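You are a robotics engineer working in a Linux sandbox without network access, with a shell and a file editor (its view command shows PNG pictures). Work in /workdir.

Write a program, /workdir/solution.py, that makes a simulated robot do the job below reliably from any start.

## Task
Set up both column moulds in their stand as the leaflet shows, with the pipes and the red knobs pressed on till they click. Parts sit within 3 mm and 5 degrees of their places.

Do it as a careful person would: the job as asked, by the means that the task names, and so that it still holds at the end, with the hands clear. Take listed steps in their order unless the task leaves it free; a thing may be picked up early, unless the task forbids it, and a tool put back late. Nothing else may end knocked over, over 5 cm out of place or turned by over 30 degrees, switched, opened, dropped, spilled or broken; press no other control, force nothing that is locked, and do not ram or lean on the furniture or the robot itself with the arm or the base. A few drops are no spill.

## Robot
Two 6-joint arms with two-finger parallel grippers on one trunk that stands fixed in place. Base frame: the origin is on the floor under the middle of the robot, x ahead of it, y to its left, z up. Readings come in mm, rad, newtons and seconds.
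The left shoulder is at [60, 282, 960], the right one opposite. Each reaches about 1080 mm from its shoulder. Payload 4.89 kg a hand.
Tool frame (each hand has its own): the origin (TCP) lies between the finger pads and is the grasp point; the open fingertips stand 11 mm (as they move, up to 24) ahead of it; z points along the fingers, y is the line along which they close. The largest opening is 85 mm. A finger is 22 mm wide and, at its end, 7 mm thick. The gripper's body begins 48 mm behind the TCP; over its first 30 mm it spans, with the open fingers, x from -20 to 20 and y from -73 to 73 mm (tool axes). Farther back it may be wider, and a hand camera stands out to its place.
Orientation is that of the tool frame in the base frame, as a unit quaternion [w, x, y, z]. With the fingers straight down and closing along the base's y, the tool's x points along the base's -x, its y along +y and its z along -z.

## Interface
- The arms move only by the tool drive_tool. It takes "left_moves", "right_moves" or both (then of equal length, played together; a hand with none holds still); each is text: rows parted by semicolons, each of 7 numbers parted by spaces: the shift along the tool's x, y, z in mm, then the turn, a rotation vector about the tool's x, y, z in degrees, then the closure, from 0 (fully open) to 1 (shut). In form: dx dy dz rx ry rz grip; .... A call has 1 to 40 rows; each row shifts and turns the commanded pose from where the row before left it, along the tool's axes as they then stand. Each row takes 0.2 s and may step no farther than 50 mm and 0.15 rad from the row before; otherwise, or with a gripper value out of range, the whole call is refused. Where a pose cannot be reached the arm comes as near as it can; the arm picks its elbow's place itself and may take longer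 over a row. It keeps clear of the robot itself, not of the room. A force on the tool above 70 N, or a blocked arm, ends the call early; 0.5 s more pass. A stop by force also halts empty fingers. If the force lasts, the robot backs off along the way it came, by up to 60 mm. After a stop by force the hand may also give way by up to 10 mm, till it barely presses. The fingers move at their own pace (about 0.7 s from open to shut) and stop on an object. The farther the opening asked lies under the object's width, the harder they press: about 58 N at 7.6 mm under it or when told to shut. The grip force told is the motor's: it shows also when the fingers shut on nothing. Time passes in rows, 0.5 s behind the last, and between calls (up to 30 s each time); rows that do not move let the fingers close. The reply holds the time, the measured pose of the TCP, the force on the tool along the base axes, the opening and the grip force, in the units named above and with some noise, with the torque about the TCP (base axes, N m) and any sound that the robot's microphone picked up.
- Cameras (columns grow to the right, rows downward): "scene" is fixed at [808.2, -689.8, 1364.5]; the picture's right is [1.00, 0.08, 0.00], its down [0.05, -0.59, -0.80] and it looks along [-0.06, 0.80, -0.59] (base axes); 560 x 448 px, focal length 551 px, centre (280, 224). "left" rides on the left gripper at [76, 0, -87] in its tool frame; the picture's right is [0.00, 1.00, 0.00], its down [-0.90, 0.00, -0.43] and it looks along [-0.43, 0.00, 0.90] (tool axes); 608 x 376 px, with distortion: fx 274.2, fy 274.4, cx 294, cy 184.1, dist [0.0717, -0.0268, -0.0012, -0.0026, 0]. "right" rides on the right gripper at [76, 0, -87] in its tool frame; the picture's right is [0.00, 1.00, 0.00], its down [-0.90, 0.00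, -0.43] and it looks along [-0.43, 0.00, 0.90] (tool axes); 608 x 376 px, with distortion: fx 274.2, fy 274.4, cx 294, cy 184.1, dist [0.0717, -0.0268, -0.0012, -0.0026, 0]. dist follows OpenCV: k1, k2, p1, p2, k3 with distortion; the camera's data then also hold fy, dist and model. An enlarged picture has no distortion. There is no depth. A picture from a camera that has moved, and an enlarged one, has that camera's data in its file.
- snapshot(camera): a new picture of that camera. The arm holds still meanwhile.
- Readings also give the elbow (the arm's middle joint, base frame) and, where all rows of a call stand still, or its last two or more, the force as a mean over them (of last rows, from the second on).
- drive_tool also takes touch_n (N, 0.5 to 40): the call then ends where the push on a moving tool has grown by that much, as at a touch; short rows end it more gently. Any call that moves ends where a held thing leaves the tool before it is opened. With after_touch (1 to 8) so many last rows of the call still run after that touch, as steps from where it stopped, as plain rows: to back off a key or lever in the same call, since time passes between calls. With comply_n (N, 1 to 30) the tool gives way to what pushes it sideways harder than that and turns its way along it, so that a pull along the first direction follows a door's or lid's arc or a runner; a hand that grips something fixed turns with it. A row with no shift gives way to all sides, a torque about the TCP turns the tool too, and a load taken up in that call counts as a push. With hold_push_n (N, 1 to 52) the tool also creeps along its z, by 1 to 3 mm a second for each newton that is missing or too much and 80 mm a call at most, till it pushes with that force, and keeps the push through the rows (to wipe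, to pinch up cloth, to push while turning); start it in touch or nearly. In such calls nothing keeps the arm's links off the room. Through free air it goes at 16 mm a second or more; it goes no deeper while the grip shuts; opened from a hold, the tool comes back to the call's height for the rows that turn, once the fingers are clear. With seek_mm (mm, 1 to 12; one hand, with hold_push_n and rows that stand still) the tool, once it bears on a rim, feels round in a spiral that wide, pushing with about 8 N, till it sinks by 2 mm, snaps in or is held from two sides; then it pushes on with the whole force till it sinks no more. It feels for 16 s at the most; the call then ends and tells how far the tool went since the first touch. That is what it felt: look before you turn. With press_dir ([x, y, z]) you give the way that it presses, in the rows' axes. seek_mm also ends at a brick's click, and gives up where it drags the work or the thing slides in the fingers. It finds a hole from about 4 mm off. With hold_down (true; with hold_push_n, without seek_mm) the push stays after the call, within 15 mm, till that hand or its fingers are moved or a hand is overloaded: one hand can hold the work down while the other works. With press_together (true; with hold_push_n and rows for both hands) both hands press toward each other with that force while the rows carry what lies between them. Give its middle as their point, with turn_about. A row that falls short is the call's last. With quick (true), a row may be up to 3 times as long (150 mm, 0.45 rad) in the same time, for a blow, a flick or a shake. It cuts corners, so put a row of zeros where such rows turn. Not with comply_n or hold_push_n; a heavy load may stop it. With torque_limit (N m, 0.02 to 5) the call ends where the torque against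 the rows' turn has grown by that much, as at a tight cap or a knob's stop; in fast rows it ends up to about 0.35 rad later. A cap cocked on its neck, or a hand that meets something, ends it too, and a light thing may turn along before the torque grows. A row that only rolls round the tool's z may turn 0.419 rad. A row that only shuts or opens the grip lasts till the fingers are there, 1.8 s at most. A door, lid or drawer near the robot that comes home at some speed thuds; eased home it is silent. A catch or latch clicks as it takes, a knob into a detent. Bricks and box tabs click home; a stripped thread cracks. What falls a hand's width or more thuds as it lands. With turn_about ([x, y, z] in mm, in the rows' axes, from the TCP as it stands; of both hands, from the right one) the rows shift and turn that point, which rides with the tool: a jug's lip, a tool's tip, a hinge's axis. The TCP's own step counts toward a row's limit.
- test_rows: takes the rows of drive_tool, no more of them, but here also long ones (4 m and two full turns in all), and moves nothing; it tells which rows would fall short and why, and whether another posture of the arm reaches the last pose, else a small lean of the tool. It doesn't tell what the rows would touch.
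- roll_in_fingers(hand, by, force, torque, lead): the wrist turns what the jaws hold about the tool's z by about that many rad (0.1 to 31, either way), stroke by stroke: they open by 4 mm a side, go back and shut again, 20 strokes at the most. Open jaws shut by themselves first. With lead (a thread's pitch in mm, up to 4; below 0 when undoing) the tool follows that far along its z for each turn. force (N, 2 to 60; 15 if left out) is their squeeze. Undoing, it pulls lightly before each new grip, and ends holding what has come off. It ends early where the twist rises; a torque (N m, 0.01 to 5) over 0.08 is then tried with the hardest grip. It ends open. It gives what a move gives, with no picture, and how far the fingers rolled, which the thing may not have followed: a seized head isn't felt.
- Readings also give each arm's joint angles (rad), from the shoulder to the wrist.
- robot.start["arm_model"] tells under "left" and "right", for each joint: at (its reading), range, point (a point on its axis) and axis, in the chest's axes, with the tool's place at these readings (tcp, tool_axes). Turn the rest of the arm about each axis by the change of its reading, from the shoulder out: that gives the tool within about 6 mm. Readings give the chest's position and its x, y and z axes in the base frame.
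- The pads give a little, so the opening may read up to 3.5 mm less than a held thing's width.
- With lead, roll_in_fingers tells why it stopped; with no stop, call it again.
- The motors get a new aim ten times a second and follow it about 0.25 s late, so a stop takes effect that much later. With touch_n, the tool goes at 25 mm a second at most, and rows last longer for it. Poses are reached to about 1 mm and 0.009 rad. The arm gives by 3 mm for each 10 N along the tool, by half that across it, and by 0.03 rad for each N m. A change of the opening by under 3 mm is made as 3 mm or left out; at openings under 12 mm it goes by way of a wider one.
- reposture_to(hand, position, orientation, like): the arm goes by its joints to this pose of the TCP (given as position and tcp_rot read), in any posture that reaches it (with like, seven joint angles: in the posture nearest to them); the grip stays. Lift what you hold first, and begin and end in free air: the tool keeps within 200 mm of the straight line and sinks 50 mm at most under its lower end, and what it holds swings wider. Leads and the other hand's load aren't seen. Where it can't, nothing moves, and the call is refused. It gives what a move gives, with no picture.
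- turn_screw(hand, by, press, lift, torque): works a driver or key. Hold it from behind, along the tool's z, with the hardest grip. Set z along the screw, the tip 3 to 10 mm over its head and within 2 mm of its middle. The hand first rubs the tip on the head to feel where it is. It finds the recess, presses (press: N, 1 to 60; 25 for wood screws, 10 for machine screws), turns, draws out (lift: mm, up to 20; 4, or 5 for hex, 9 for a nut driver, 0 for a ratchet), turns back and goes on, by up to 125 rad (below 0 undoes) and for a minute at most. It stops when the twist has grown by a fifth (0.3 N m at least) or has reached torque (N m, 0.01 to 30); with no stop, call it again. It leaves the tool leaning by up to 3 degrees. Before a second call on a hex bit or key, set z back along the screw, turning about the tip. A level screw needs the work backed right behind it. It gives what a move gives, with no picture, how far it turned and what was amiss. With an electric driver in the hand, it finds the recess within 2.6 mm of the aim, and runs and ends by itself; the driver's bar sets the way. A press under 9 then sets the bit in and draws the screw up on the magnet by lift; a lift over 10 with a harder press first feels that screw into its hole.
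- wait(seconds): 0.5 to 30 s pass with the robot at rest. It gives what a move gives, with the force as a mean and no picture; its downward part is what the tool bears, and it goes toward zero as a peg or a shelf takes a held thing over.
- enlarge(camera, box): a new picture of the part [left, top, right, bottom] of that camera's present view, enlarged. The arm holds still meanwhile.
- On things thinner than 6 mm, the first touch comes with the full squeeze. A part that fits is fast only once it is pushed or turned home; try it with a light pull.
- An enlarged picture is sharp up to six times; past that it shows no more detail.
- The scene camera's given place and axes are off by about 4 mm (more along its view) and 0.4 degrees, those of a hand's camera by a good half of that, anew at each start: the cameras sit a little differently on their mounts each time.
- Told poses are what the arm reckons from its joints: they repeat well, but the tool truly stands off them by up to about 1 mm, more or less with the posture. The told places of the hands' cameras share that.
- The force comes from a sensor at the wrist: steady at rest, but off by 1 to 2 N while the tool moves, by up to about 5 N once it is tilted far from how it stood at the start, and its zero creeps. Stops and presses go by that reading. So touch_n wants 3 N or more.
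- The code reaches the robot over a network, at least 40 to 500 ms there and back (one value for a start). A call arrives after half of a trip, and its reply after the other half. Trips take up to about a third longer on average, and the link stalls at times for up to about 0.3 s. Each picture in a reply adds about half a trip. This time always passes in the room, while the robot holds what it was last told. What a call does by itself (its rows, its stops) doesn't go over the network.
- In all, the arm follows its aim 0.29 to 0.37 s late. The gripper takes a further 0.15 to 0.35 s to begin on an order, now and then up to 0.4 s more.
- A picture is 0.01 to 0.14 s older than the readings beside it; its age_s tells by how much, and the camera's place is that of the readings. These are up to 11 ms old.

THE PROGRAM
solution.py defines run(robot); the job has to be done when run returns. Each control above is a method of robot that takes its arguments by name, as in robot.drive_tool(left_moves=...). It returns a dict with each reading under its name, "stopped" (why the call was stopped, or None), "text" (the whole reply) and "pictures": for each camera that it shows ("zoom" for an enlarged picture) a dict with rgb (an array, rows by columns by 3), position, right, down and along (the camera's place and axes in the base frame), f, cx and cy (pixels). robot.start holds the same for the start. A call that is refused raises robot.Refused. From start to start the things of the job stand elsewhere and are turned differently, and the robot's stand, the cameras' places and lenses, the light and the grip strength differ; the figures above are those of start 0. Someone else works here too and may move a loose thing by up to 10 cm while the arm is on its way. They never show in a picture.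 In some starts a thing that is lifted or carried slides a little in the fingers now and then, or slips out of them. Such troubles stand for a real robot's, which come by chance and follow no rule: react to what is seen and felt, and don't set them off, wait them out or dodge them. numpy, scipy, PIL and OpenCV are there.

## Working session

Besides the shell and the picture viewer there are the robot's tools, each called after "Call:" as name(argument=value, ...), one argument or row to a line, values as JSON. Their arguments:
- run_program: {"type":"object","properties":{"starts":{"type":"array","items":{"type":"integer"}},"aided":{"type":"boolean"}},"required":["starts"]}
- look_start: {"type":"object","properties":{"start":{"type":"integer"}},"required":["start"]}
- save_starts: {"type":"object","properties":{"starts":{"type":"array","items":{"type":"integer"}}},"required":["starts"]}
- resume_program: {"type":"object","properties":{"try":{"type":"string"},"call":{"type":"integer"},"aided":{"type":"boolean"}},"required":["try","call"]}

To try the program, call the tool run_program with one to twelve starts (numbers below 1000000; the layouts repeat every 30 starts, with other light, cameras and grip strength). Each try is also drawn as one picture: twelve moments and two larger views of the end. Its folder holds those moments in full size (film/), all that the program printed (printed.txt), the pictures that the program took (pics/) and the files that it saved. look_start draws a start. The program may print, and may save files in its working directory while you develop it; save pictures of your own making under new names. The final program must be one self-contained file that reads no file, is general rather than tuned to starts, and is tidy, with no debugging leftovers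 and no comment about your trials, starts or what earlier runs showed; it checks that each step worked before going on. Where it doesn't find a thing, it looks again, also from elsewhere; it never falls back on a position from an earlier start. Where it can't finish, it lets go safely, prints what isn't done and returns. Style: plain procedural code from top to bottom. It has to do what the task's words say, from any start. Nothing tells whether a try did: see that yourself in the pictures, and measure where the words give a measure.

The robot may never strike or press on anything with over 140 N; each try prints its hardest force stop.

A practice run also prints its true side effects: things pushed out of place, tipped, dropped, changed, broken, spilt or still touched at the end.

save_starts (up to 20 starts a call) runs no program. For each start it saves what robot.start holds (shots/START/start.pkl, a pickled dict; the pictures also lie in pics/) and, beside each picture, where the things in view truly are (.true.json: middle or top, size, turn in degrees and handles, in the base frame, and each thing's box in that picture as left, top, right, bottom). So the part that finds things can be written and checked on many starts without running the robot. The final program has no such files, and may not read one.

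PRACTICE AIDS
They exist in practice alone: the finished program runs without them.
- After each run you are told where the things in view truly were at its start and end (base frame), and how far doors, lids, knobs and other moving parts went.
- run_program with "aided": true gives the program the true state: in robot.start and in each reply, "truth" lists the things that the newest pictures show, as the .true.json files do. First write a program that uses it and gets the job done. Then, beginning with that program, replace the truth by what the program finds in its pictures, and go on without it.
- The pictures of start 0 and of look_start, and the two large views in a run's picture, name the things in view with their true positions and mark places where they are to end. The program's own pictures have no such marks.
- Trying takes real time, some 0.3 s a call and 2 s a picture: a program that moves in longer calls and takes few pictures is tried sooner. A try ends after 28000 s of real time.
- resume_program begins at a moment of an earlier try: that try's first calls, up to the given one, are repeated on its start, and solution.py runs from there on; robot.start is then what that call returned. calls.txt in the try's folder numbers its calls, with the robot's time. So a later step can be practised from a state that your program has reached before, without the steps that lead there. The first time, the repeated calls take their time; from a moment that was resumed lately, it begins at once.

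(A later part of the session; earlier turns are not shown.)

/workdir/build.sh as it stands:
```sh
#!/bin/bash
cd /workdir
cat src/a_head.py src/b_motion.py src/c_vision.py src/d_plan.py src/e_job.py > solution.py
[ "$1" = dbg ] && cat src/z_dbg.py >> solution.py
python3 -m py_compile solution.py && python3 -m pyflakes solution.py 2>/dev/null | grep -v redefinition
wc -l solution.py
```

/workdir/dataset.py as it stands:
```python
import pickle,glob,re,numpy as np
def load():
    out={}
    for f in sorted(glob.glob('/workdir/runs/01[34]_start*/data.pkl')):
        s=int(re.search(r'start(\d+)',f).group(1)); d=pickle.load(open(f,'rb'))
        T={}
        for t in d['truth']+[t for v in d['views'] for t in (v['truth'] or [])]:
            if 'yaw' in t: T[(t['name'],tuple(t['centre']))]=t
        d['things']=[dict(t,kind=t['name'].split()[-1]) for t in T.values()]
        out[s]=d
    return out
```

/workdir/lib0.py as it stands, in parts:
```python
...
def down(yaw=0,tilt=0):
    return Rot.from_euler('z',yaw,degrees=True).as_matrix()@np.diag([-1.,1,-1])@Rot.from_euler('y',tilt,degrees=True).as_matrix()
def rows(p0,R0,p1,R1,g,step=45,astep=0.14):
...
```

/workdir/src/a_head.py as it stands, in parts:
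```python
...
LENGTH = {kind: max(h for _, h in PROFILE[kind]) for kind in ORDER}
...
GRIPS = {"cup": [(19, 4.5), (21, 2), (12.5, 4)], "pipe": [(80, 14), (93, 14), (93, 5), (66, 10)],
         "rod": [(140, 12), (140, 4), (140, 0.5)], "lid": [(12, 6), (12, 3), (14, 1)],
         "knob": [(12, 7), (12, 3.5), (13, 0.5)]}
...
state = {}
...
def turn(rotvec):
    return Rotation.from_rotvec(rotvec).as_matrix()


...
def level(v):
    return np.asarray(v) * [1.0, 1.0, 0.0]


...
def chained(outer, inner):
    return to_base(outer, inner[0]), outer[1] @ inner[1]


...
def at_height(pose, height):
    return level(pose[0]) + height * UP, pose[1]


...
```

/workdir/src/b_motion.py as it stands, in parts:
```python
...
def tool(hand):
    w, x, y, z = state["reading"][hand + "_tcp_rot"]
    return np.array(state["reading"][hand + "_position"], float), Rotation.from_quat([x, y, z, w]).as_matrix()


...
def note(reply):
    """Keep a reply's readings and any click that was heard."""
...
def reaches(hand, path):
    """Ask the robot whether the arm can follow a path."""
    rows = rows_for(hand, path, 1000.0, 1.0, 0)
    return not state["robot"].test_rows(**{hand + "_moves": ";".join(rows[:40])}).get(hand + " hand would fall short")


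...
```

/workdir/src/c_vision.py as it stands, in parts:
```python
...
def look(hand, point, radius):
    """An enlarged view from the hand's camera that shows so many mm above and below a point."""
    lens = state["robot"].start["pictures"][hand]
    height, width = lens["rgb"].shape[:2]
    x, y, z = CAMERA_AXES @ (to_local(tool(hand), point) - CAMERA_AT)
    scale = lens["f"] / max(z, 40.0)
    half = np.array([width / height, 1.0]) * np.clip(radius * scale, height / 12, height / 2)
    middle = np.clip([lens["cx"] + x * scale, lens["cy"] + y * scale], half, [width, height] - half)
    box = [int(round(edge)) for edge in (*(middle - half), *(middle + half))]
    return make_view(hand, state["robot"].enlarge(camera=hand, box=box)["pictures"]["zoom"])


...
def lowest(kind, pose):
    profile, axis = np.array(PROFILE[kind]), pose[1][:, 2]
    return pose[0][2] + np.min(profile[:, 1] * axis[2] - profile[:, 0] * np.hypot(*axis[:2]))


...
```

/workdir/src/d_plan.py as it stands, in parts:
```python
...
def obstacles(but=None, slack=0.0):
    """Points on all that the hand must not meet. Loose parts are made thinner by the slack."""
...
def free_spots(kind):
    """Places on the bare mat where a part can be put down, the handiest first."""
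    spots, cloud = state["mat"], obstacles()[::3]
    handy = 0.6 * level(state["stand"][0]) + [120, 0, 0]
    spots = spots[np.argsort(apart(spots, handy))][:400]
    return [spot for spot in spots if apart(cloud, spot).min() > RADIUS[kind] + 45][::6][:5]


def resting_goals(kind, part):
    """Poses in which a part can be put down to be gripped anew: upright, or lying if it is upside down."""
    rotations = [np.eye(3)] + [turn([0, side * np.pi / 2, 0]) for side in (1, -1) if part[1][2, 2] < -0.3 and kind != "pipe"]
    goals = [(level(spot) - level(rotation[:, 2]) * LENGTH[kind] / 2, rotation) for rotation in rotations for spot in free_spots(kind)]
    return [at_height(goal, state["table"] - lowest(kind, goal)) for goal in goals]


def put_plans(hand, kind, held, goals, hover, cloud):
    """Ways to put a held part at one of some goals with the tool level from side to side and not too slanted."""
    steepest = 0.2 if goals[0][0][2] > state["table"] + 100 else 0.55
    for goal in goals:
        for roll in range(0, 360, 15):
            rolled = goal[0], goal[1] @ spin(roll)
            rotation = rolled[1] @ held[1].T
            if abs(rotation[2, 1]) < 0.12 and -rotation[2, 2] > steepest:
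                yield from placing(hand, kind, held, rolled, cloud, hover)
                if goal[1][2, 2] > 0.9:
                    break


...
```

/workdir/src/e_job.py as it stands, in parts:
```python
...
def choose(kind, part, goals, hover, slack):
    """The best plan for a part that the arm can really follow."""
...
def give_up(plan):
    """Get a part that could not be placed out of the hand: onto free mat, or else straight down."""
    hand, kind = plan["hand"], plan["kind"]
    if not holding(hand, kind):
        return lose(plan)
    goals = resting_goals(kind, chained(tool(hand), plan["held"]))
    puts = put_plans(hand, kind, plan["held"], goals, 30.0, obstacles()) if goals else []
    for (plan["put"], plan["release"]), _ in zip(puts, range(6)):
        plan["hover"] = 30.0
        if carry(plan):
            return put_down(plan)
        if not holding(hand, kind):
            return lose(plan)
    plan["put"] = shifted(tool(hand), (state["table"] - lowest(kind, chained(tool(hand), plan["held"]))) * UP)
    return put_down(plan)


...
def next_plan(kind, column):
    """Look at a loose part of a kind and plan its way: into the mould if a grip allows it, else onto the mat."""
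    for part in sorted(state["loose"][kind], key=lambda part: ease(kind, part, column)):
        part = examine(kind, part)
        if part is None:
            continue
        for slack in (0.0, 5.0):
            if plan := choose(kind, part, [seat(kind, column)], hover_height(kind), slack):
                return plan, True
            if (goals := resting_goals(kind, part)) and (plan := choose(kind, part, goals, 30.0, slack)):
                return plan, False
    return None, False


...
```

```bash
cd /workdir && wc runs/015_start5/trace.txt && cut -c1-230 runs/015_start5/trace.txt
```

```text
  173  1462 12704 runs/015_start5/trace.txt
34  find_stand() -> <[453.4,-19.7,758.8] z[0.0,0.0,1.0]> [3s]
34  find_leaflet() -> <[628.5,18.7,741.3] z[0.0,0.0,1.0]> [2s]
67  calibrate(right) -> True [0s]
88  calibrate(left) -> True [0s]
88 get_bearings() -> True [19s]
93  survey(cup,[307.5,233.8,761.4]) -> [<[308.1,232.8,750.1] z[-0.0,-0.0,1.0]>,<[330.1,320.8,749.8] z[-0.0,-0.0,1.0]>] [2s]
93  choose(cup,110.00,0.00) -> plan(left cup c1.7 w76.0 g<[309.3,232.2,784.1] z[-0.08,0.03,-1.0]> held<[-1.7,-0.0,34.0] z[0.09,0.0,-1.0]> put<[505.1,-28.4,781.6] z[-0.08,0.04,-1.0]>) [0s]
      #0 pick cup [v30] at [308.0,232.9,749.0] d[-0.2,0.1,-1.0] a0.2 sup 0.81 merit 1.05
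      drive left {'touch_n': 6} at [309.4,232.6,783.8] off [0.2,0.3,-0.3] F[-0.1, 0.0, 0.0] op 76.4 None
105  pick() -> True [0s]
109   carry() -> True [0s]
      #1 measure_held cup [v33] at [503.5,-28.4,856.1] d[-0.0,-0.1,-1.2] a0.3 sup 0.57 merit 0.72
109   measure_held(plan(left cup c1.7 w76.0 g<[309.3,232.2,784.1] z[-0.08,0.03,-1.0]> held<[-1.7,-0.1,35.0] z[0.09,0.0,-1.0]> put<[505.1,-28.4,781.6] z[-0.08,0.04,-1.0]>)) -> True [0s]
      #2 track_stand stand [v31,v32] at [452.7,-20.6,759.5] d[0.2,-0.2,-0.2] a0.0 sup 0.81 merit 0.00
      drive left {'touch_n': 4} at [505.4,-29.0,783.3] off [-0.0,-0.5,3.8] F[0.2, 0.1, 0.2] op 58.0 stopped in row 9 (left hand): the force on the tool changed 
122  insert() -> True [0s]
      #3 track_stand stand [v34,v36] at [452.3,-20.6,759.4] d[-0.4,-0.0,-0.1] a0.0 sup 0.81 merit 0.00
      #4 is_seated cup [v35,v37] at [504.1,-28.0,748.2] d[0.4,-0.1,0.8] a0.2 sup 0.70 merit 0.88
127  is_seated(left,cup,0) -> True [0s]
127 fit_part(cup,0) -> True [3s]
134  survey(cup,[330.1,320.7,762.3]) -> [<[329.7,320.8,750.2] z[-0.0,-0.0,1.0]>] [2s]
134  choose(cup,110.00,0.00) -> plan(left cup c1.5 w76.0 g<[330.8,320.5,784.2] z[-0.08,0.02,-1.0]> held<[-1.7,0.0,34.0] z[0.09,0.0,-1.0]> put<[401.8,-14.1,781.4] z[-0.06,0.06,-1.0]>) [0s]
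      #5 pick cup [v42] at [329.9,321.2,749.3] d[0.2,0.4,-0.9] a0.1 sup 0.76 merit 0.97
      drive left {'touch_n': 6} at [330.4,320.5,784.8] off [-0.7,-0.3,0.6] F[0.0, 0.0, -0.2] op 76.0 None
147  pick() -> True [0s]
152   carry() -> True [0s]
      #6 measure_held cup [v45] at [401.1,-13.5,855.4] d[-0.3,0.2,-1.4] a0.1 sup 0.62 merit 0.76
152   measure_held(plan(left cup c1.5 w76.0 g<[330.8,320.5,784.2] z[-0.08,0.02,-1.0]> held<[-1.9,-0.1,36.0] z[0.09,0.0,-1.0]> put<[401.8,-14.1,781.4] z[-0.06,0.06,-1.0]>)) -> True [0s]
      #7 track_stand stand [v43,v44] at [452.6,-20.5,759.3] d[0.2,0.0,-0.0] a0.0 sup 0.80 merit 0.00
      drive left {'touch_n': 4} at [401.8,-14.6,784.0] off [-0.1,-0.5,3.6] F[-0.2, 0.0, 0.6] op 56.8 stopped in row 10 (left hand): the force on the tool changed
162  insert() -> True [0s]
      #8 track_stand stand [v46,v48] at [452.7,-20.5,759.3] d[0.1,0.1,-0.1] a0.0 sup 0.80 merit 0.00
      #9 is_seated cup [v47,v49] at [401.4,-13.4,748.3] d[0.2,-0.1,1.0] a0.1 sup 0.68 merit 0.87
167  is_seated(left,cup,1) -> True [0s]
167 fit_part(cup,1) -> True [3s]
173  survey(pipe,[402.2,307.8,773.6]) -> [<[358.1,274.7,774.0] z[0.8,0.6,0.0]>,<[352.1,195.3,774.5] z[0.74,0.67,-0.0]>] [1s]
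173  choose(pipe,60.00,0.00) -> plan(left pipe c8.5 w68.0 g<[426.0,325.8,779.1] z[-0.56,-0.42,-0.71]> held<[56.6,0.0,63.6] z[-0.71,0.0,-0.71]> put<[500.6,-24.1,836.3] z[0.5,-0.5,-0.71]>) [0s]
      #10 pick pipe [v54] at [358.8,274.7,773.7] d[0.7,0.0,-0.4] a0.1 sup 0.67 merit 0.73
      drive left {'touch_n': 6} at [426.8,325.8,779.5] off [0.1,0.0,0.4] F[1.0, -1.3, -0.4] op 68.0 None
184  pick() -> True [0s]
190   carry() -> True [0s]
      #11 measure_held pipe [v57] at [509.6,-31.6,808.1] d[1.4,-1.4,-3.4] a4.7 sup 0.85 merit 0.71
190   measure_held(plan(left pipe c8.5 w68.0 g<[426.0,325.8,779.1] z[-0.56,-0.42,-0.71]> held<[54.1,0.0,70.7] z[-0.65,-0.0,-0.76]> put<[500.6,-24.1,836.3] z[0.5,-0.5,-0.71]>)) -> True [0s]
      #12 track_stand stand [v55,v56] at [452.7,-20.7,759.3] d[0.1,-0.2,0.0] a0.0 sup 0.84 merit 0.00
      #13 track_part cup [v56] at [504.3,-28.3,748.1] d[-0.2,-0.2,-0.0] a0.1 sup 0.65 merit 0.84
      drive left {'touch_n': 4} at [501.2,-24.4,842.9] off [-0.0,0.6,5.7] F[0.0, 1.7, 1.0] op 48.9 stopped in row 13 (left hand): the force on the tool changed
200  insert() -> True [0s]
      drive left {'touch_n': 5} at [504.4,-28.5,885.5] off [-0.0,-0.2,8.8] F[-0.1, 0.5, 0.8] op 41.6 stopped in row 14 (left hand): the force on the tool changed
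       214.4 heard: snap
      drive left {} at [504.5,-28.9,923.4] off [-0.2,0.1,-10.3] F[0.4, 0.7, -0.8] op 41.2 stopped in row 3 (left hand): the held thing left the tool; 
217  press(left,pipe,0,[20,35,50]) -> None [0s]
      #14 track_stand stand [v58,v60] at [452.5,-20.7,759.3] d[-0.2,-0.0,-0.0] a0.0 sup 0.78 merit 0.00
      #15 is_seated pipe [v59,v61] at [504.7,-27.0,752.4] d[0.8,0.9,1.2] a0.2 sup 0.64 merit 0.80
223  is_seated(left,pipe,0) -> True [0s]
223 fit_part(pipe,0) -> True [2s]
228  survey(pipe,[392.8,232.3,774.4]) -> [<[352.5,195.3,774.3] z[0.74,0.67,0.0]>] [1s]
228  choose(pipe,60.00,0.00) -> plan(left pipe c8.8 w68.0 g<[415.4,252.3,779.7] z[-0.52,-0.47,-0.71]> held<[56.6,0.0,63.6] z[-0.71,0.0,-0.71]> put<[397.6,-9.7,836.3] z[0.5,-0.5,-0.71]>) [0s]
      #16 pick pipe [v66] at [353.4,195.6,774.0] d[0.9,0.4,-0.4] a0.1 sup 0.57 merit 0.65
      drive left {'touch_n': 6} at [416.0,253.1,780.0] off [-0.4,0.4,0.3] F[1.9, -1.5, -0.5] op 68.5 None
240  pick() -> True [0s]
246   carry() -> True [0s]
      #17 measure_held pipe [v69] at [402.1,-12.9,811.8] d[1.0,-0.2,0.0] a0.2 sup 0.83 merit 0.61
246   measure_held(plan(left pipe c8.8 w68.0 g<[415.4,252.3,779.7] z[-0.52,-0.47,-0.71]> held<[55.9,0.5,64.4] z[-0.71,-0.0,-0.71]> put<[397.6,-9.7,836.3] z[0.5,-0.5,-0.71]>)) -> True [0s]
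      #18 track_stand stand [v67,v68] at [453.1,-20.4,759.2] d[0.5,0.3,-0.1] a0.0 sup 0.87 merit 0.00
      #19 track_part cup [v68] at [401.3,-13.3,748.1] d[-0.4,-0.1,-0.1] a0.2 sup 0.72 merit 0.86
      drive left {'touch_n': 4} at [397.1,-9.8,838.6] off [0.1,-0.2,5.3] F[0.1, 2.1, 1.3] op 48.9 stopped in row 12 (left hand): the force on the tool changed
255  insert() -> True [0s]
      drive left {'touch_n': 5} at [402.2,-13.3,885.6] off [0.8,0.0,8.9] F[-0.5, 0.5, -0.2] op 41.2 stopped in row 14 (left hand): the force on the tool changed
       266.6 heard: snap
      drive left {} at [401.2,-12.9,918.8] off [-1.2,1.0,-14.9] F[-0.2, 0.2, -0.4] op 41.2 stopped in row 2 (left hand): the held thing left the tool; 
269  press(left,pipe,1,[20,35,50]) -> None [0s]
      #20 track_stand stand [v70,v72] at [452.6,-20.5,759.2] d[-0.4,-0.1,-0.0] a0.0 sup 0.79 merit 0.00
      #21 is_seated pipe [v71,v73] at [401.8,-12.4,751.9] d[0.7,0.8,0.7] a0.1 sup 0.66 merit 0.89
275  is_seated(left,pipe,1) -> True [0s]
275 fit_part(pipe,1) -> True [2s]
285  survey(rod,[462.6,-326.7,823.6]) -> [<[473.5,-182.9,748.6] z[-0.0,-0.0,1.0]>,<[459.7,-326.2,747.7] z[0.0,0.0,1.0]>] [3s]
285  choose(rod,160.00,0.00) -> plan(right rod c2.2 w24.0 g<[459.8,-326.0,899.8] z[-0.0,-0.0,-1.0]> held<[0.0,0.0,152.1] z[-0.0,0.0,-1.0]> put<[504.1,-27.7,903.3] z[0.0,-0.0,-1.0]>) [0s]
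      #22 pick rod [v78] at [459.7,-326.2,747.8] d[0.0,0.1,0.2] a0.1 sup 0.74 merit 0.98
      drive right {'touch_n': 6} at [460.1,-325.8,899.5] off [0.4,0.2,-0.3] F[-0.3, 0.1, 0.1] op 23.9 None
298  pick() -> True [0s]
303   carry() -> True [0s]
      #23 measure_held rod [v81] at [501.6,-27.9,914.8] d[-0.4,0.3,3.6] a0.7 sup 0.79 merit 1.00
303   measure_held(plan(right rod c2.2 w24.0 g<[459.8,-326.0,899.8] z[-0.0,-0.0,-1.0]> held<[1.9,0.5,148.2] z[-0.01,0.0,-1.0]> put<[504.1,-27.7,903.3] z[0.0,-0.0,-1.0]>)) -> True [0s]
      #24 track_stand stand [v79,v80] at [453.5,-19.1,759.1] d[0.9,1.4,-0.1] a0.0 sup 0.70 merit 0.00
      #25 track_part pipe [v80] at [505.4,-26.7,752.3] d[-0.3,-1.0,0.0] a0.3 sup 0.79 merit 0.90
      drive right {'touch_n': 4} at [506.7,-26.8,907.0] off [1.0,0.4,10.6] F[-0.7, -0.1, 0.2] op 6.0 stopped in row 6 (right hand): the force on the tool changed
320  insert() -> True [0s]
      #26 track_stand stand [v82,v84] at [453.9,-19.3,759.0] d[0.4,-0.1,-0.1] a0.0 sup 0.83 merit 0.00
      #27 is_seated rod [v83,v85] at [506.8,-26.1,751.1] d[1.4,0.7,0.1] a0.1 sup 0.88 merit 0.00
327  is_seated(right,rod,0) -> True [0s]
327 fit_part(rod,0) -> True [5s]
332  survey(rod,[473.2,-183.1,826.1]) -> [<[473.8,-182.5,747.6] z[-0.0,-0.0,1.0]>] [2s]
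332  choose(rod,160.00,0.00) -> plan(right rod c2.7 w24.0 g<[473.7,-182.6,899.7] z[0.0,0.0,-1.0]> held<[0.0,0.0,152.1] z[-0.0,0.0,-1.0]> put<[402.4,-11.9,903.1] z[-0.0,-0.0,-1.0]>) [0s]
      #28 pick rod [v90] at [473.6,-182.7,747.5] d[-0.1,0.0,-0.1] a0.2 sup 0.77 merit 0.99
      drive right {'touch_n': 6} at [473.2,-182.8,900.2] off [-0.3,-0.0,0.5] F[0.0, 0.0, 0.0] op 24.4 None
344  pick() -> True [0s]
      drive right {} at [444.8,-112.6,1034.1] off [42.4,-100.7,-29.0] F[-0.1, -0.3, -0.1] op 0.0 stopped in row 8 (right hand): the held thing left the tool;
346   carry() -> False [0s]
346  insert() -> False [0s]
349   lose() -> None [0s]
349  give_up() -> None [0s]
354   find_stand() -> <[454.6,-19.3,756.8] z[0.0,0.0,1.0]> [0s]
354  refind_stand() -> True [0s]
359  survey(rod,[444.9,-112.9,821.6]) -> [<[494.5,-151.0,762.2] z[-0.51,-0.86,-0.02]>] [1s]
365  survey(rod,[454.9,-217.6,760.7]) -> [<[493.0,-154.9,761.3] z[0.51,0.86,0.03]>] [1s]
371  survey(rod,[532.3,-88.2,763.7]) -> [<[492.6,-154.8,760.1] z[0.51,0.86,0.02]>] [1s]
371  choose(rod,160.00,0.00) -> None [1s]
371  choose(rod,30.00,0.00) -> None [1s]
371  choose(rod,160.00,5.00) -> None [1s]
371  choose(rod,30.00,5.00) -> None [1s]
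381  search_table(rod) -> True [0s]
387  survey(rod,[533.8,-89.1,762.2]) -> [<[492.6,-154.8,760.7] z[0.51,0.86,0.02]>] [1s]
387  choose(rod,160.00,0.00) -> None [1s]
387  choose(rod,30.00,0.00) -> None [1s]
387  choose(rod,160.00,5.00) -> None [1s]
387  choose(rod,30.00,5.00) -> None [1s]
398  search_table(rod) -> True [1s]
404  survey(rod,[533.9,-89.4,761.6]) -> [<[492.6,-155.0,760.1] z[0.51,0.86,0.02]>] [1s]
404  choose(rod,160.00,0.00) -> None [1s]
404  choose(rod,30.00,0.00) -> None [2s]
404  choose(rod,160.00,5.00) -> None [1s]
404  choose(rod,30.00,5.00) -> None [1s]
416  search_table(rod) -> True [1s]
421  survey(rod,[533.8,-89.1,762.7]) -> [<[492.6,-154.8,761.1] z[0.51,0.86,0.02]>] [1s]
421  choose(rod,160.00,0.00) -> None [2s]
421  choose(rod,30.00,0.00) -> None [2s]
421  choose(rod,160.00,5.00) -> None [2s]
421  choose(rod,30.00,5.00) -> None [2s]
434  search_table(rod) -> True [1s]
441  survey(rod,[533.7,-89.2,761.8]) -> [<[492.7,-155.0,760.2] z[0.51,0.86,0.02]>] [1s]
441  choose(rod,160.00,0.00) -> None [1s]
441  choose(rod,30.00,0.00) -> None [2s]
441  choose(rod,160.00,5.00) -> None [2s]
441  choose(rod,30.00,5.00) -> None [2s]
453  search_table(rod) -> True [1s]
458  survey(rod,[455.6,-218.3,758.6]) -> [<[492.8,-154.9,761.5] z[0.51,0.86,0.03]>] [2s]
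466  survey(rod,[532.2,-88.2,764.0]) -> [<[492.6,-154.9,759.7] z[0.51,0.86,0.02]>] [1s]
466  choose(rod,160.00,0.00) -> None [1s]
466  choose(rod,30.00,0.00) -> None [2s]
466  choose(rod,160.00,5.00) -> None [2s]
466  choose(rod,30.00,5.00) -> None [2s]
478  search_table(rod) -> True [1s]
485  survey(rod,[533.9,-89.4,761.7]) -> [<[492.5,-154.8,760.3] z[0.51,0.86,0.02]>] [1s]
485  choose(rod,160.00,0.00) -> None [2s]
485  choose(rod,30.00,0.00) -> None [2s]
485  choose(rod,160.00,5.00) -> None [2s]
485  choose(rod,30.00,5.00) -> None [2s]
498  search_table(rod) -> True [1s]
503  survey(rod,[533.6,-88.9,763.4]) -> [<[492.7,-155.1,760.2] z[0.51,0.86,0.02]>] [1s]
503  choose(rod,160.00,0.00) -> None [2s]
503  choose(rod,30.00,0.00) -> None [2s]
503  choose(rod,160.00,5.00) -> None [2s]
503  choose(rod,30.00,5.00) -> None [2s]
516  search_table(rod) -> True [1s]
521  survey(rod,[533.9,-89.1,763.6]) -> [<[492.5,-155.0,760.7] z[0.51,0.86,0.02]>] [1s]
521  choose(rod,160.00,0.00) -> None [2s]
521  choose(rod,30.00,0.00) -> None [2s]
521  choose(rod,160.00,5.00) -> None [2s]
521  choose(rod,30.00,5.00) -> None [2s]
534  search_table(rod) -> True [1s]
540  survey(rod,[534.3,-89.3,762.4]) -> [<[492.7,-154.9,760.9] z[0.51,0.86,0.02]>] [1s]
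540  choose(rod,160.00,0.00) -> None [1s]
540  choose(rod,30.00,0.00) -> None [1s]
540  choose(rod,160.00,5.00) -> None [2s]
540  choose(rod,30.00,5.00) -> None [2s]
552  search_table(rod) -> True [1s]
559  survey(rod,[533.8,-89.3,761.6]) -> [<[492.5,-154.9,760.3] z[0.51,0.86,0.02]>] [1s]
559  choose(rod,160.00,0.00) -> None [2s]
559  choose(rod,30.00,0.00) -> None [2s]
559  choose(rod,160.00,5.00) -> None [2s]
559  choose(rod,30.00,5.00) -> None [2s]
572  search_table(rod) -> True [1s]
572 fit_part(rod,1) -> False [109s]
Not done: rod of mould 2, lid of mould 1, lid of mould 2, knob of mould 1, knob of mould 2
```

View /workdir/runs/015_start5/film.png

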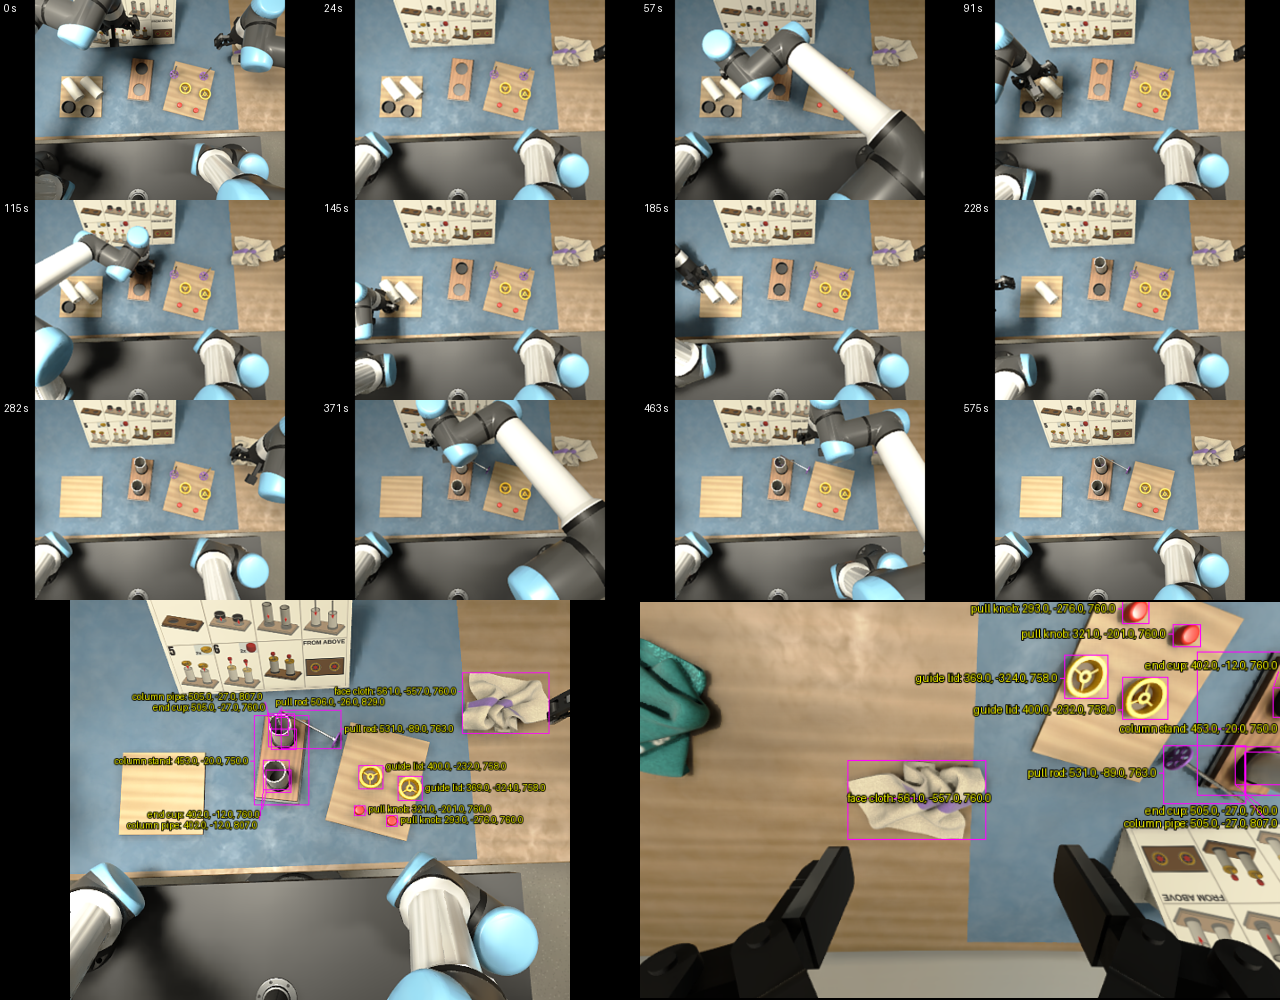

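```bash
cd /workdir && ls -la runs/015_start5 | head -20; head -c 600 runs/015_start5/printed.txt; echo; sed -n 1,3p runs/015_start5/calls.txt | cut -c1-250; grep -n -i "thud\|left the tool" runs/015_start5/calls.txt | cut -c1-250; du -sh runs; df -h /workdir | tail -1; cat off.py; cat t8.py
```

```text
total 117024
drwxr-xr-x  4 agent agent      4096 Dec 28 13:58 .
drwxr-xr-x 29 agent agent      4096 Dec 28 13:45 ..
-rw-r--r--  1 agent agent     10002 Jan  1  1970 calls.txt
drwxr-xr-x  2 agent agent      4096 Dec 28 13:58 film
-rw-r--r--  1 agent agent   1417737 Jan  1  1970 film.png
-rw-r--r--  1 agent agent 118277147 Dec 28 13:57 log.pkl
drwxr-xr-x  2 agent agent     12288 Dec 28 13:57 pics
-rw-r--r--  1 agent agent       133 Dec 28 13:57 printed.txt
-rw-r--r--  1 agent agent     73203 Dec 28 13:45 solution.py
-rw-r--r--  1 agent agent     12704 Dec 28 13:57 trace.txt
cpu 144s Not done: rod of mould 2, lid of mould 1, lid of mould 2, knob of mould 1, knob of mould 2 | carry! fit_part! insert! lose!

1 1.6 s drive_tool
2 3.5 s drive_tool
3 3.6 s test_rows
955M	runs
/dev/vda        252G  2.4G   79G   3% /
# offline helpers
import sys,time,numpy as np,cv2
from PIL import Image
import os
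src=''.join(open('/workdir/src/'+f).read() for f in('a_head.py','b_motion.py','c_vision.py','d_plan.py','e_job.py') if os.path.exists('/workdir/src/'+f))
exec(compile(src,'sol','exec'),globals())
from dataset import load
sheet_=sheet
def mk(v):
    h=v['hand']; q=Rotation.from_matrix(v['tools'][h][1]).as_quat()
    state['reading']={h+'_position':v['tools'][h][0],h+'_tcp_rot':[q[3],*q[:3]],h+'_opening':v['open'][h]}
    w=make_view(h,v['pic']); w['tag']=v['tag']; return w
def reset():
    state.update(mount={h:np.zeros(6) for h in HANDS},cast={h:0. for h in HANDS},leaflet=None,table=740.)
def draw(view,items,scale=1):
    im=np.ascontiguousarray(cv2.resize(view['rgb'].astype(np.uint8),None,fx=scale,fy=scale,interpolation=cv2.INTER_CUBIC))
    for kind,pose in items:
        P=(flat_outline(kind,pose) if kind not in ORDER else part_outline(kind,pose,camera(view)[0]))[0]
        ok=in_sight(view,P)
        for p,o in zip(project(view,P)[0],ok):
            if abs(p).max()<3000: cv2.circle(im,tuple((((p+.5)*scale-.5)*16).astype(int)),int(16*.8),(0,255,0) if o else (255,0,255),-1,cv2.LINE_AA,4)
    return im
def tiles(ims,cols,f='/workdir/tmp/a.png',scale=1):
    ims=list(ims)+[ims[0]*0]*(-len(ims)%cols)
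    im=Image.fromarray(np.vstack([np.hstack(ims[i:i+cols]) for i in range(0,len(ims),cols)]))
    im.resize((int(im.width*scale),int(im.height*scale)),Image.LANCZOS).save(f)
def true_axis(t):
    return spin(t['yaw'])@turn([np.radians(t['tilt']),0,0])@UP
# offline planner test on truth layouts
from off import *
import pickle,json,glob
def setup(s):
    reset(); T={}
    for f in glob.glob(f'/workdir/shots/{s}/pics/*.true.json'):
        for t in json.load(open(f))['things']:
            if 'yaw' in t: T[(t['name'],tuple(t['centre']))]=t
    state.update(stand=None,fitted={},loose={k:[] for k in ORDER},boards=np.zeros((0,3)),shoulder={h:np.array([60,SIDE[h]*420,960.]) for h in HANDS})
    state["turns"] = {(a, b): fingers_down(a, b) for a in range(0, 360, 15) for b in range(-140, 141, 5)}
    B=[]
    for t in T.values():
        k=t['name'].split()[-1]; c=np.array(t['centre'],float)
        if k in ORDER:
            R=swing(UP,true_axis(t)); state['loose'][k].append((c+.5*UP-R[:,2]*LENGTH[k]/2,R))
        if k=='stand': state['stand']=(c+10*UP,spin(t['yaw']))
        if k=='leaflet': R=spin(t['yaw']+90); state['leaflet']=(level(c)-96*R[:,0]+740*UP,R)
        if k=='board':
            x,y=t['size'][0]/2,t['size'][1]/2; B.append(to_base((level(c)+748*UP,spin(t['yaw'])),globals()['sheet_']([-x,-y,0],[2*x,0,0],[0,2*y,0],5)))
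    state['boards']=np.vstack(B)
    state['mat']=np.array([[x,y,740.] for x in range(280,900,10) for y in range(-300,400,10)])
if __name__=='__main__':
  for s in map(int,sys.argv[1:]):
    setup(s); out=[]; t0=time.time()
    for kind in ORDER:
        for column in sorted((0,1),key=lambda c:-hole(c)[0]):
            if not state['loose'][kind]: continue
            part=min(state['loose'][kind],key=lambda p:ease(kind,p,column)); plan=None; how=''
            for slack in (0,5):
                plan=next(plans(kind,part,[seat(kind,column)],hover_height(kind),slack),None)
                if plan: break
                plan=next(plans(kind,part,resting_goals(kind,part),30.,slack),None)
                if plan: how='MAT';break
            if plan:
                g=plan['grasp']; r=route(plan['hand'],g,shifted(plan['put'],plan['hover']*UP),WIDTH[kind],obstacles(part),(kind,plan['held']))
                out.append(f"{kind[0]}{plan['hand'][0].upper()}{how}{'S' if slack else ''} {angle(g[1][:,2],-UP):.0f}/{angle(plan['put'][1][:,2],-UP):.0f} w{plan['width']-WIDTH[kind]:.0f} r{len(r) if r else 'NONE'}")
            else: out.append(kind+' NONE')
            state['loose'][kind]=[p for p in state['loose'][kind] if p is not part]; state['fitted'][kind,column]=relative(state['stand'],seat(kind,column))
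    print(s,' | '.join(out),f'{time.time()-t0:.0f}s',flush=True)
```

```bash
cd /workdir && python3 - <<'E'
p='src/a_head.py'; s=open(p).read()
s=s.replace('''"rod": [(140, 12), (140, 4), (140, 0.5)], "lid"''','''"rod": [(140, 12), (140, 5), (80, 10), (80, 4), (45, 8), (110, 3), (25, 4)], "lid"''')
open(p,'w').write(s)
p='src/d_plan.py'; s=open(p).read()
old=s[s.index("def resting_goals("):s.index("def put_plans(")]
new='''def resting_goals(kind):
    """Sets of poses in which a part can be put down to be gripped anew: upright, lying, upside down."""
    spots, sets = free_spots(kind), []
    for tilt in {"rod": (0, 97), "pipe": (0, 90)}.get(kind, (0, 90, 180)):
        rotation = turn([0, np.radians(tilt), 0])
        goals = [(level(spot - rotation[:, 2] * LENGTH[kind] / 2), rotation) for spot in spots]
        sets.append([at_height(goal, state["table"] - lowest(kind, goal)) for goal in goals])
    return sets if spots else []


'''
s=s.replace(old,new)
open(p,'w').write(s)
p='src/e_job.py'; s=open(p).read()
s=s.replace('''    goals = resting_goals(kind, chained(tool(hand), plan["held"]))
    puts = put_plans(hand, kind, plan["held"], goals, 30.0, obstacles()) if goals else []
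''','''    puts = (put for goals in resting_goals(kind) for put in put_plans(hand, kind, plan["held"], goals, 30.0, obstacles()))
''')
s=s.replace('''            if (goals := resting_goals(kind, part)) and (plan := choose(kind, part, goals, 30.0, slack)):
                return plan, False
''','''            for goals in resting_goals(kind):
                if plan := choose(kind, part, goals, 30.0, slack):
                    return plan, False
''')
open(p,'w').write(s)
p='src/c_vision.py'; s=open(p).read()
s=s.replace('state["robot"].enlarge(camera=hand, box=box)["pictures"]','note(state["robot"].enlarge(camera=hand, box=box))["pictures"]')
open(p,'w').write(s)
p='src/b_motion.py'; s=open(p).read()
s=s.replace('''    return not state["robot"].test_rows(**{hand + "_moves": ";".join(rows[:40])}).get(hand + " hand would fall short")''','''    return not note(state["robot"].test_rows(**{hand + "_moves": ";".join(rows[:40])})).get(hand + " hand would fall short")''')
open(p,'w').write(s)
E
./build.sh dbg
```

```text
1568 solution.py
```

Call:
run_program(
  starts=[5,7,8,12],
)

```text
start 5: the program ran to its end; ended at 688 s after 543 calls; force stops 0; side effects: none; picture: runs/016_start5/film.png
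truly, at the start (base frame, mm): column stand middle [453.0, -20.0, 750.0], turned 172.0 degrees; end cup middle [330.0, 322.0, 761.0], turned -92.0 degrees; pull rod middle [472.0, -183.0, 826.0], turned -101.0 degrees; guide lid middle [400.0, -232.0, 758.0], turned 84.0 degrees; end cup middle [308.0, 234.0, 761.0], turned 0.0 degrees; pull rod middle [459.0, -326.0, 826.0], turned -107.0 degrees; guide lid middle [369.0, -324.0, 758.0], turned 148.0 degrees; column pipe middle [411.0, 297.0, 774.0], turned -54.0 degrees; pull knob middle [321.0, -201.0, 760.0], turned -158.0 degrees; column pipe middle [416.0, 209.0, 774.0], turned 134.0 degrees; pull knob middle [293.0, -276.0, 760.0], turned 73.0 degrees; column mould leaflet middle [723.0, 19.0, 873.0], turned -89.0 degrees; face cloth middle [561.0, -557.0, 760.0], its own corners [[581.0, -483.0, 745.0], [505.0, -546.0, 743.0], [539.0, -700.0, 743.0], [658.0, -496.0, 745.0]], 35% lying open; rod board middle [392.0, -252.0, 744.0], turned -107.0 degrees; pipe board middle [380.0, 268.0, 744.0], turned -92.0 degrees
truly, at the end (base frame, mm): column stand middle [453.0, -20.0, 750.0], turned 172.0 degrees; end cup middle [402.0, -12.0, 760.0], turned -115.0 degrees; pull rod middle [403.0, -11.0, 829.0], turned -95.0 degrees; guide lid middle [402.0, -11.0, 864.0], turned 79.0 degrees; end cup middle [505.0, -27.0, 760.0], turned -12.0 degrees; pull rod middle [506.0, -26.0, 829.0], turned 58.0 degrees; guide lid middle [506.0, -26.0, 864.0], turned 162.0 degrees; column pipe middle [505.0, -27.0, 807.0], turned 62.0 degrees; pull knob middle [403.0, -11.0, 906.0], turned -166.0 degrees; column pipe middle [402.0, -12.0, 807.0], turned 57.0 degrees; pull knob middle [506.0, -26.0, 906.0], turned 73.0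 degrees; face cloth middle [561.0, -557.0, 760.0], its own corners [[581.0, -483.0, 745.0], [505.0, -546.0, 743.0], [539.0, -700.0, 743.0], [658.0, -496.0, 745.0]], 35% lying open
cpu 73s Both moulds are set up. | carry! insert! lose!

start 7: the program ran to its end; ended at 771 s after 488 calls; force stops 1, the hardest at 70 N; side effects: none; picture: runs/016_start7/film.png
truly, at the start (base frame, mm): column stand middle [436.0, 105.0, 750.0], turned -99.0 degrees; end cup middle [320.0, 434.0, 761.0], turned -76.0 degrees; pull rod middle [310.0, -70.0, 826.0], turned 146.0 degrees; guide lid middle [395.0, -59.0, 758.0], turned -114.0 degrees; end cup middle [312.0, 349.0, 761.0], turned 91.0 degrees; pull rod middle [483.0, -187.0, 826.0], turned -87.0 degrees; guide lid middle [379.0, -214.0, 758.0], turned -170.0 degrees; column pipe middle [495.0, 345.0, 774.0], turned 140.0 degrees; pull knob middle [334.0, -131.0, 760.0], turned -8.0 degrees; column pipe middle [409.0, 318.0, 774.0], turned 24.0 degrees; pull knob middle [310.0, -196.0, 760.0], turned 93.0 degrees; column mould leaflet middle [718.0, 125.0, 873.0], turned -84.0 degrees; face cloth middle [561.0, -457.0, 760.0], its own corners [[580.0, -384.0, 745.0], [505.0, -446.0, 743.0], [539.0, -601.0, 743.0], [657.0, -396.0, 745.0]], 35% lying open; rod board middle [395.0, -139.0, 744.0], turned -87.0 degrees; pipe board middle [384.0, 396.0, 744.0], turned -76.0 degrees
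truly, at the end (base frame, mm): column stand middle [436.0, 105.0, 750.0], turned -99.0 degrees; end cup middle [445.0, 157.0, 760.0], turned -109.0 degrees; pull rod middle [428.0, 55.0, 829.0], turned 138.0 degrees; guide lid middle [428.0, 55.0, 864.0], turned -112.0 degrees; end cup middle [428.0, 54.0, 760.0], turned 78.0 degrees; pull rod middle [445.0, 157.0, 829.0], turned -78.0 degrees; guide lid middle [445.0, 157.0, 864.0], turned -169.0 degrees; column pipe middle [445.0, 157.0, 807.0], turned 108.0 degrees; pull knob middle [428.0, 55.0, 906.0], turned -4.0 degrees; column pipe middle [428.0, 54.0, 807.0], turned -56.0 degrees; pull knob middle [445.0, 157.0, 906.0], turned 100.0 degrees; face cloth middle [561.0, -457.0, 760.0], its own corners [[580.0, -384.0, 745.0], [505.0, -446.0, 743.0], [539.0, -601.0, 743.0], [657.0, -396.0, 745.0]], 35% lying open; pipe board middle [384.0, 396.0, 744.0], turned -76.0 degrees
cpu 47s Both moulds are set up. |

start 8: the program ran to its end; ended at 661 s after 517 calls; force stops 0; side effects: none; picture: runs/016_start8/film.png
truly, at the start (base frame, mm): column stand middle [423.0, 42.0, 750.0], turned -133.0 degrees; end cup middle [345.0, 328.0, 761.0], turned -90.0 degrees; pull rod middle [503.0, -191.0, 826.0], turned 27.0 degrees; guide lid middle [391.0, -178.0, 758.0], turned -92.0 degrees; end cup middle [323.0, 218.0, 761.0], turned 167.0 degrees; pull rod middle [478.0, -284.0, 826.0], turned -92.0 degrees; guide lid middle [388.0, -301.0, 758.0], turned 117.0 degrees; column pipe middle [444.0, 329.0, 774.0], turned 33.0 degrees; pull knob middle [318.0, -184.0, 760.0], turned -166.0 degrees; column pipe middle [476.0, 236.0, 774.0], turned -63.0 degrees; pull knob middle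 [305.0, -279.0, 760.0], turned 88.0 degrees; column mould leaflet middle [692.0, 76.0, 873.0], turned -80.0 degrees; face cloth middle [561.0, -557.0, 760.0], its own corners [[581.0, -483.0, 745.0], [505.0, -546.0, 743.0], [539.0, -700.0, 743.0], [658.0, -496.0, 745.0]], 35% lying open; rod board middle [395.0, -230.0, 744.0], turned -92.0 degrees; pipe board middle [398.0, 277.0, 744.0], turned -89.0 degrees
truly, at the end (base frame, mm): column stand middle [423.0, 42.0, 750.0], turned -133.0 degrees; end cup middle [459.0, 81.0, 760.0], turned -103.0 degrees; pull rod middle [389.0, 4.0, 829.0], turned 49.0 degrees; guide lid middle [389.0, 4.0, 864.0], turned -80.0 degrees; end cup middle [388.0, 4.0, 760.0], turned 175.0 degrees; pull rod middle [460.0, 81.0, 829.0], turned -65.0 degrees; guide lid middle [459.0, 81.0, 864.0], turned 146.0 degrees; column pipe middle [459.0, 81.0, 807.0], turned 100.0 degrees; pull knob middle [389.0, 4.0, 906.0], turned -158.0 degrees; column pipe middle [388.0, 4.0, 807.0], turned 109.0 degrees; pull knob middle [460.0, 81.0, 906.0], turned 100.0 degrees; face cloth middle [561.0, -557.0, 760.0], its own corners [[581.0, -483.0, 745.0], [505.0, -546.0, 743.0], [539.0, -700.0, 743.0], [658.0, -496.0, 745.0]], 35% lying open
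cpu 56s Both moulds are set up. | carry! insert! lose! pick!

start 12: the program ran to its end; ended at 589 s after 462 calls; force stops 0; side effects: none; picture: runs/016_start12/film.png
truly, at the start (base frame, mm): column stand middle [405.0, 9.0, 750.0], turned -179.0 degrees; end cup middle [300.0, 382.0, 761.0], turned -88.0 degrees; pull rod middle [503.0, -135.0, 826.0], turned -46.0 degrees; guide lid middle [405.0, -137.0, 758.0], turned -50.0 degrees; end cup middle [287.0, 245.0, 761.0], turned -78.0 degrees; pull rod middle [478.0, -234.0, 826.0], turned -91.0 degrees; guide lid middle [372.0, -259.0, 758.0], turned 68.0 degrees; column pipe middle [395.0, 386.0, 774.0], turned -76.0 degrees; pull knob middle [312.0, -96.0, 760.0], turned -98.0 degrees; column pipe middle [442.0, 250.0, 774.0], turned -99.0 degrees; pull knob middle [305.0, -231.0, 760.0], turned 89.0 degrees; face cloth middle [561.0, -507.0, 760.0], its own corners [[581.0, -433.0, 745.0], [505.0, -496.0, 743.0], [539.0, -650.0, 743.0], [658.0, -446.0, 745.0]], 35% lying open; column mould leaflet middle [718.0, -13.0, 873.0], turned -103.0 degrees; rod board middle [393.0, -180.0, 744.0], turned -91.0 degrees; pipe board middle [354.0, 331.0, 744.0], turned -88.0 degrees
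truly, at the end (base frame, mm): column stand middle [405.0, 9.0, 750.0], turned -179.0 degrees; end cup middle [354.0, 9.0, 760.0], turned 0.0 degrees; pull rod middle [355.0, 9.0, 829.0], turned -31.0 degrees; guide lid middle [354.0, 8.0, 864.0], turned -43.0 degrees; end cup middle [458.0, 9.0, 760.0], turned -61.0 degrees; pull rod middle [459.0, 9.0, 829.0], turned -90.0 degrees; guide lid middle [458.0, 9.0, 864.0], turned 75.0 degrees; column pipe middle [458.0, 9.0, 807.0], turned -119.0 degrees; pull knob middle [355.0, 9.0, 906.0], turned -106.0 degrees; column pipe middle [354.0, 9.0, 807.0], turned 117.0 degrees; pull knob middle [459.0, 9.0, 906.0], turned 80.0 degrees; face cloth middle [561.0, -507.0, 760.0], its own corners [[581.0, -433.0, 745.0], [505.0, -496.0, 743.0], [539.0, -650.0, 743.0], [658.0, -446.0, 745.0]], 35% lying open; pipe board middle [354.0, 331.0, 744.0], turned -88.0 degrees
cpu 48s Both moulds are set up. |
```

```bash
cd /workdir
grep -n -B12 -A14 "70 N\|over 70\|too high\|force on the tool \(was\|went\|rose\|exce\)" runs/016_start7/trace.txt | cut -c1-220 | head -60; echo ======; awk '/fit_part\(rod,[01]\)/{c++} c>=2' runs/016_start7/trace.txt | grep -v "track_stand\|survey\|carry\|measure_held(" | cut -c1-200
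```

```text
======
526 fit_part(rod,0) -> True [8s]
534  choose(lid,150.00,0.00) -> plan(right lid c2.0 w74.0 g<[377.6,-214.0,774.5] z[0.0,-0.0,-1.0]> held<[0.0,0.0,26.1] z[-0.0,-0.0,-1.0]> put<[442.8,156.5,880.1] z[-0.0,0.0,-1.0]>) [0s]
      #34 pick lid [v110] at [377.6,-213.9,748.8] d[-0.0,0.1,0.4] a0.1 sup 0.91 merit 1.18
      drive right {'touch_n': 6} at [378.3,-214.0,775.3] off [0.7,-0.1,0.8] F[0.1, 0.0, 0.2] op 74.4 None
551  pick() -> True [0s]
      #35 measure_held lid [v113] at [441.8,157.3,1003.0] d[-0.6,0.9,0.3] a0.1 sup 0.86 merit 1.10
      #37 track_part pipe [v112] at [443.1,156.3,751.4] d[0.3,0.8,0.1] a0.1 sup 0.85 merit 1.08
      #38 track_part rod [v112] at [444.2,157.0,751.3] d[-0.1,-0.1,0.0] a0.0 sup 0.89 merit 0.00
      drive right {'touch_n': 4} at [445.8,156.4,881.5] off [0.9,0.3,3.7] F[0.1, 0.0, 1.4] op 54.8 stopped in row 30 (right hand): the force on the tool change
574  insert() -> True [0s]
      #40 is_seated lid [v115,v117] at [444.3,157.0,855.1] d[1.6,0.5,1.0] a0.4 sup 0.90 merit 1.17
      #41 track_part rod [v115,v117] at [444.4,157.5,751.4] d[-0.1,0.1,0.0] a0.2 sup 0.87 merit 0.00
582  is_seated(right,lid,1) -> True [0s]
582 fit_part(lid,1) -> True [4s]
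590  choose(lid,150.00,0.00) -> plan(right lid c2.8 w74.0 g<[394.0,-58.9,774.3] z[0.0,-0.0,-1.0]> held<[0.0,0.0,26.1] z[0.0,-0.0,-1.0]> put<[426.8,53.7,880.1] z[-0.0,0.0,-1.0]>) [0s]
      #42 pick lid [v122] at [394.0,-58.9,749.0] d[-0.1,0.1,0.7] a0.2 sup 0.92 merit 1.20
      drive right {'touch_n': 6} at [394.9,-58.8,774.8] off [0.9,0.1,0.5] F[0.1, 0.1, 0.2] op 74.4 None
606  pick() -> True [0s]
      #43 measure_held lid [v125] at [424.9,53.6,1004.0] d[-0.8,0.7,0.4] a0.2 sup 0.84 merit 1.03
      #45 track_part pipe [v124] at [426.4,53.7,751.6] d[-0.0,0.1,-0.1] a0.1 sup 0.78 merit 1.02
      #46 track_part rod [v124] at [426.8,55.5,751.5] d[0.1,-0.5,0.0] a0.3 sup 0.73 merit 0.00
      drive right {'touch_n': 4} at [428.0,54.5,881.1] off [-0.3,0.5,3.7] F[-0.1, -0.3, 2.1] op 55.6 stopped in row 30 (right hand): the force on the tool change
626  insert() -> True [0s]
      #48 is_seated lid [v127,v129] at [426.4,54.6,854.7] d[-0.2,0.9,0.7] a0.2 sup 0.89 merit 1.16
      #49 track_part rod [v127,v129] at [427.3,55.3,751.1] d[0.5,0.5,-0.3] a0.2 sup 0.88 merit 0.00
634  is_seated(right,lid,0) -> True [0s]
634 fit_part(lid,0) -> True [4s]
643  choose(knob,62.00,0.00) -> plan(right knob c1.7 w42.0 g<[308.3,-195.5,777.8] z[-0.0,-0.0,-1.0]> held<[0.0,0.0,28.8] z[0.0,-0.0,-1.0]> put<[442.8,156.4,922.8] z[0.0,-0.0,-1.0]>) [0s]
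      #50 pick knob [v134] at [308.7,-195.4,749.0] d[0.4,0.2,-0.0] a0.1 sup 0.88 merit 0.93
      drive right {'touch_n': 6} at [309.1,-195.4,778.2] off [0.4,-0.1,0.4] F[-0.4, 0.4, 0.4] op 42.4 None
658  pick() -> True [0s]
      #51 measure_held knob [v137] at [441.8,158.0,953.5] d[0.1,1.8,-1.8] a0.2 sup 0.72 merit 0.67
      #53 track_part rod [v136] at [444.3,157.4,751.3] d[0.2,-0.4,0.0] a0.1 sup 0.95 merit 0.00
      drive right {'touch_n': 4} at [444.8,155.7,925.4] off [0.1,0.4,3.2] F[0.3, 0.4, 1.2] op 23.6 stopped in row 11 (right hand): the force on the tool change
676  insert() -> True [0s]
      drive right {'touch_n': 5} at [444.9,157.3,942.0] off [0.2,0.3,8.8] F[-0.3, 0.3, 2.0] op 2.8 stopped in row 14 (right hand): the force on the tool change
       688.2 heard: snap
      drive right {} at [444.8,156.5,980.0] off [-0.6,-0.9,-10.2] F[-0.1, 0.0, 0.1] op 2.0 stopped in row 3 (right hand): the held thing left the tool;
691  press(right,knob,1,[20,35,50]) -> None [0s]
      #55 is_seated knob [v139,v141] at [444.4,157.9,895.5] d[1.6,1.2,1.5] a0.7 sup 0.86 merit 0.86
700  is_seated(right,knob,1) -> True [0s]
700 fit_part(knob,1) -> True [2s]
708  choose(knob,62.00,0.00) -> plan(right knob c2.2 w42.0 g<[332.3,-131.0,778.1] z[0.0,0.0,-1.0]> held<[-0.0,-0.0,28.8] z[0.0,0.0,-1.0]> put<[426.8,53.9,922.8] z[0.0,0.0,-1.0]>) [0s]
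      #56 pick knob [v146] at [332.6,-130.9,749.1] d[0.3,0.1,-0.1] a0.1 sup 0.90 merit 0.95
      drive right {'touch_n': 6} at [332.2,-130.9,778.2] off [-0.4,0.0,0.1] F[-0.2, 0.0, 0.4] op 42.0 None
722  pick() -> True [0s]
      #57 measure_held knob [v149] at [426.4,55.7,954.1] d[0.0,1.6,-2.0] a1.2 sup 0.73 merit 0.69
      #59 track_part rod [v148] at [427.1,55.5,751.3] d[0.0,-0.2,0.0] a0.1 sup 0.94 merit 0.00
      drive right {'touch_n': 4} at [426.9,52.9,925.7] off [0.3,0.0,3.6] F[-0.2, 0.4, 1.9] op 24.0 stopped in row 10 (right hand): the force on the tool change
738  insert() -> True [0s]
      drive right {'touch_n': 5} at [427.2,54.6,942.2] off [0.1,-0.3,9.0] F[-0.5, 0.1, 1.9] op 3.6 stopped in row 14 (right hand): the force on the tool change
       753.0 heard: snap
      drive right {} at [427.3,54.4,980.6] off [-0.7,-0.3,-9.6] F[-0.2, 0.3, 0.1] op 2.0 stopped in row 3 (right hand): the held thing left the tool;
756  press(right,knob,0,[20,35,50]) -> None [0s]
      #61 is_seated knob [v151,v153] at [427.0,55.8,895.4] d[0.1,2.0,1.5] a0.6 sup 0.83 merit 0.82
765  is_seated(right,knob,0) -> True [0s]
765 fit_part(knob,0) -> True [1s]
Both moulds are set up.
```

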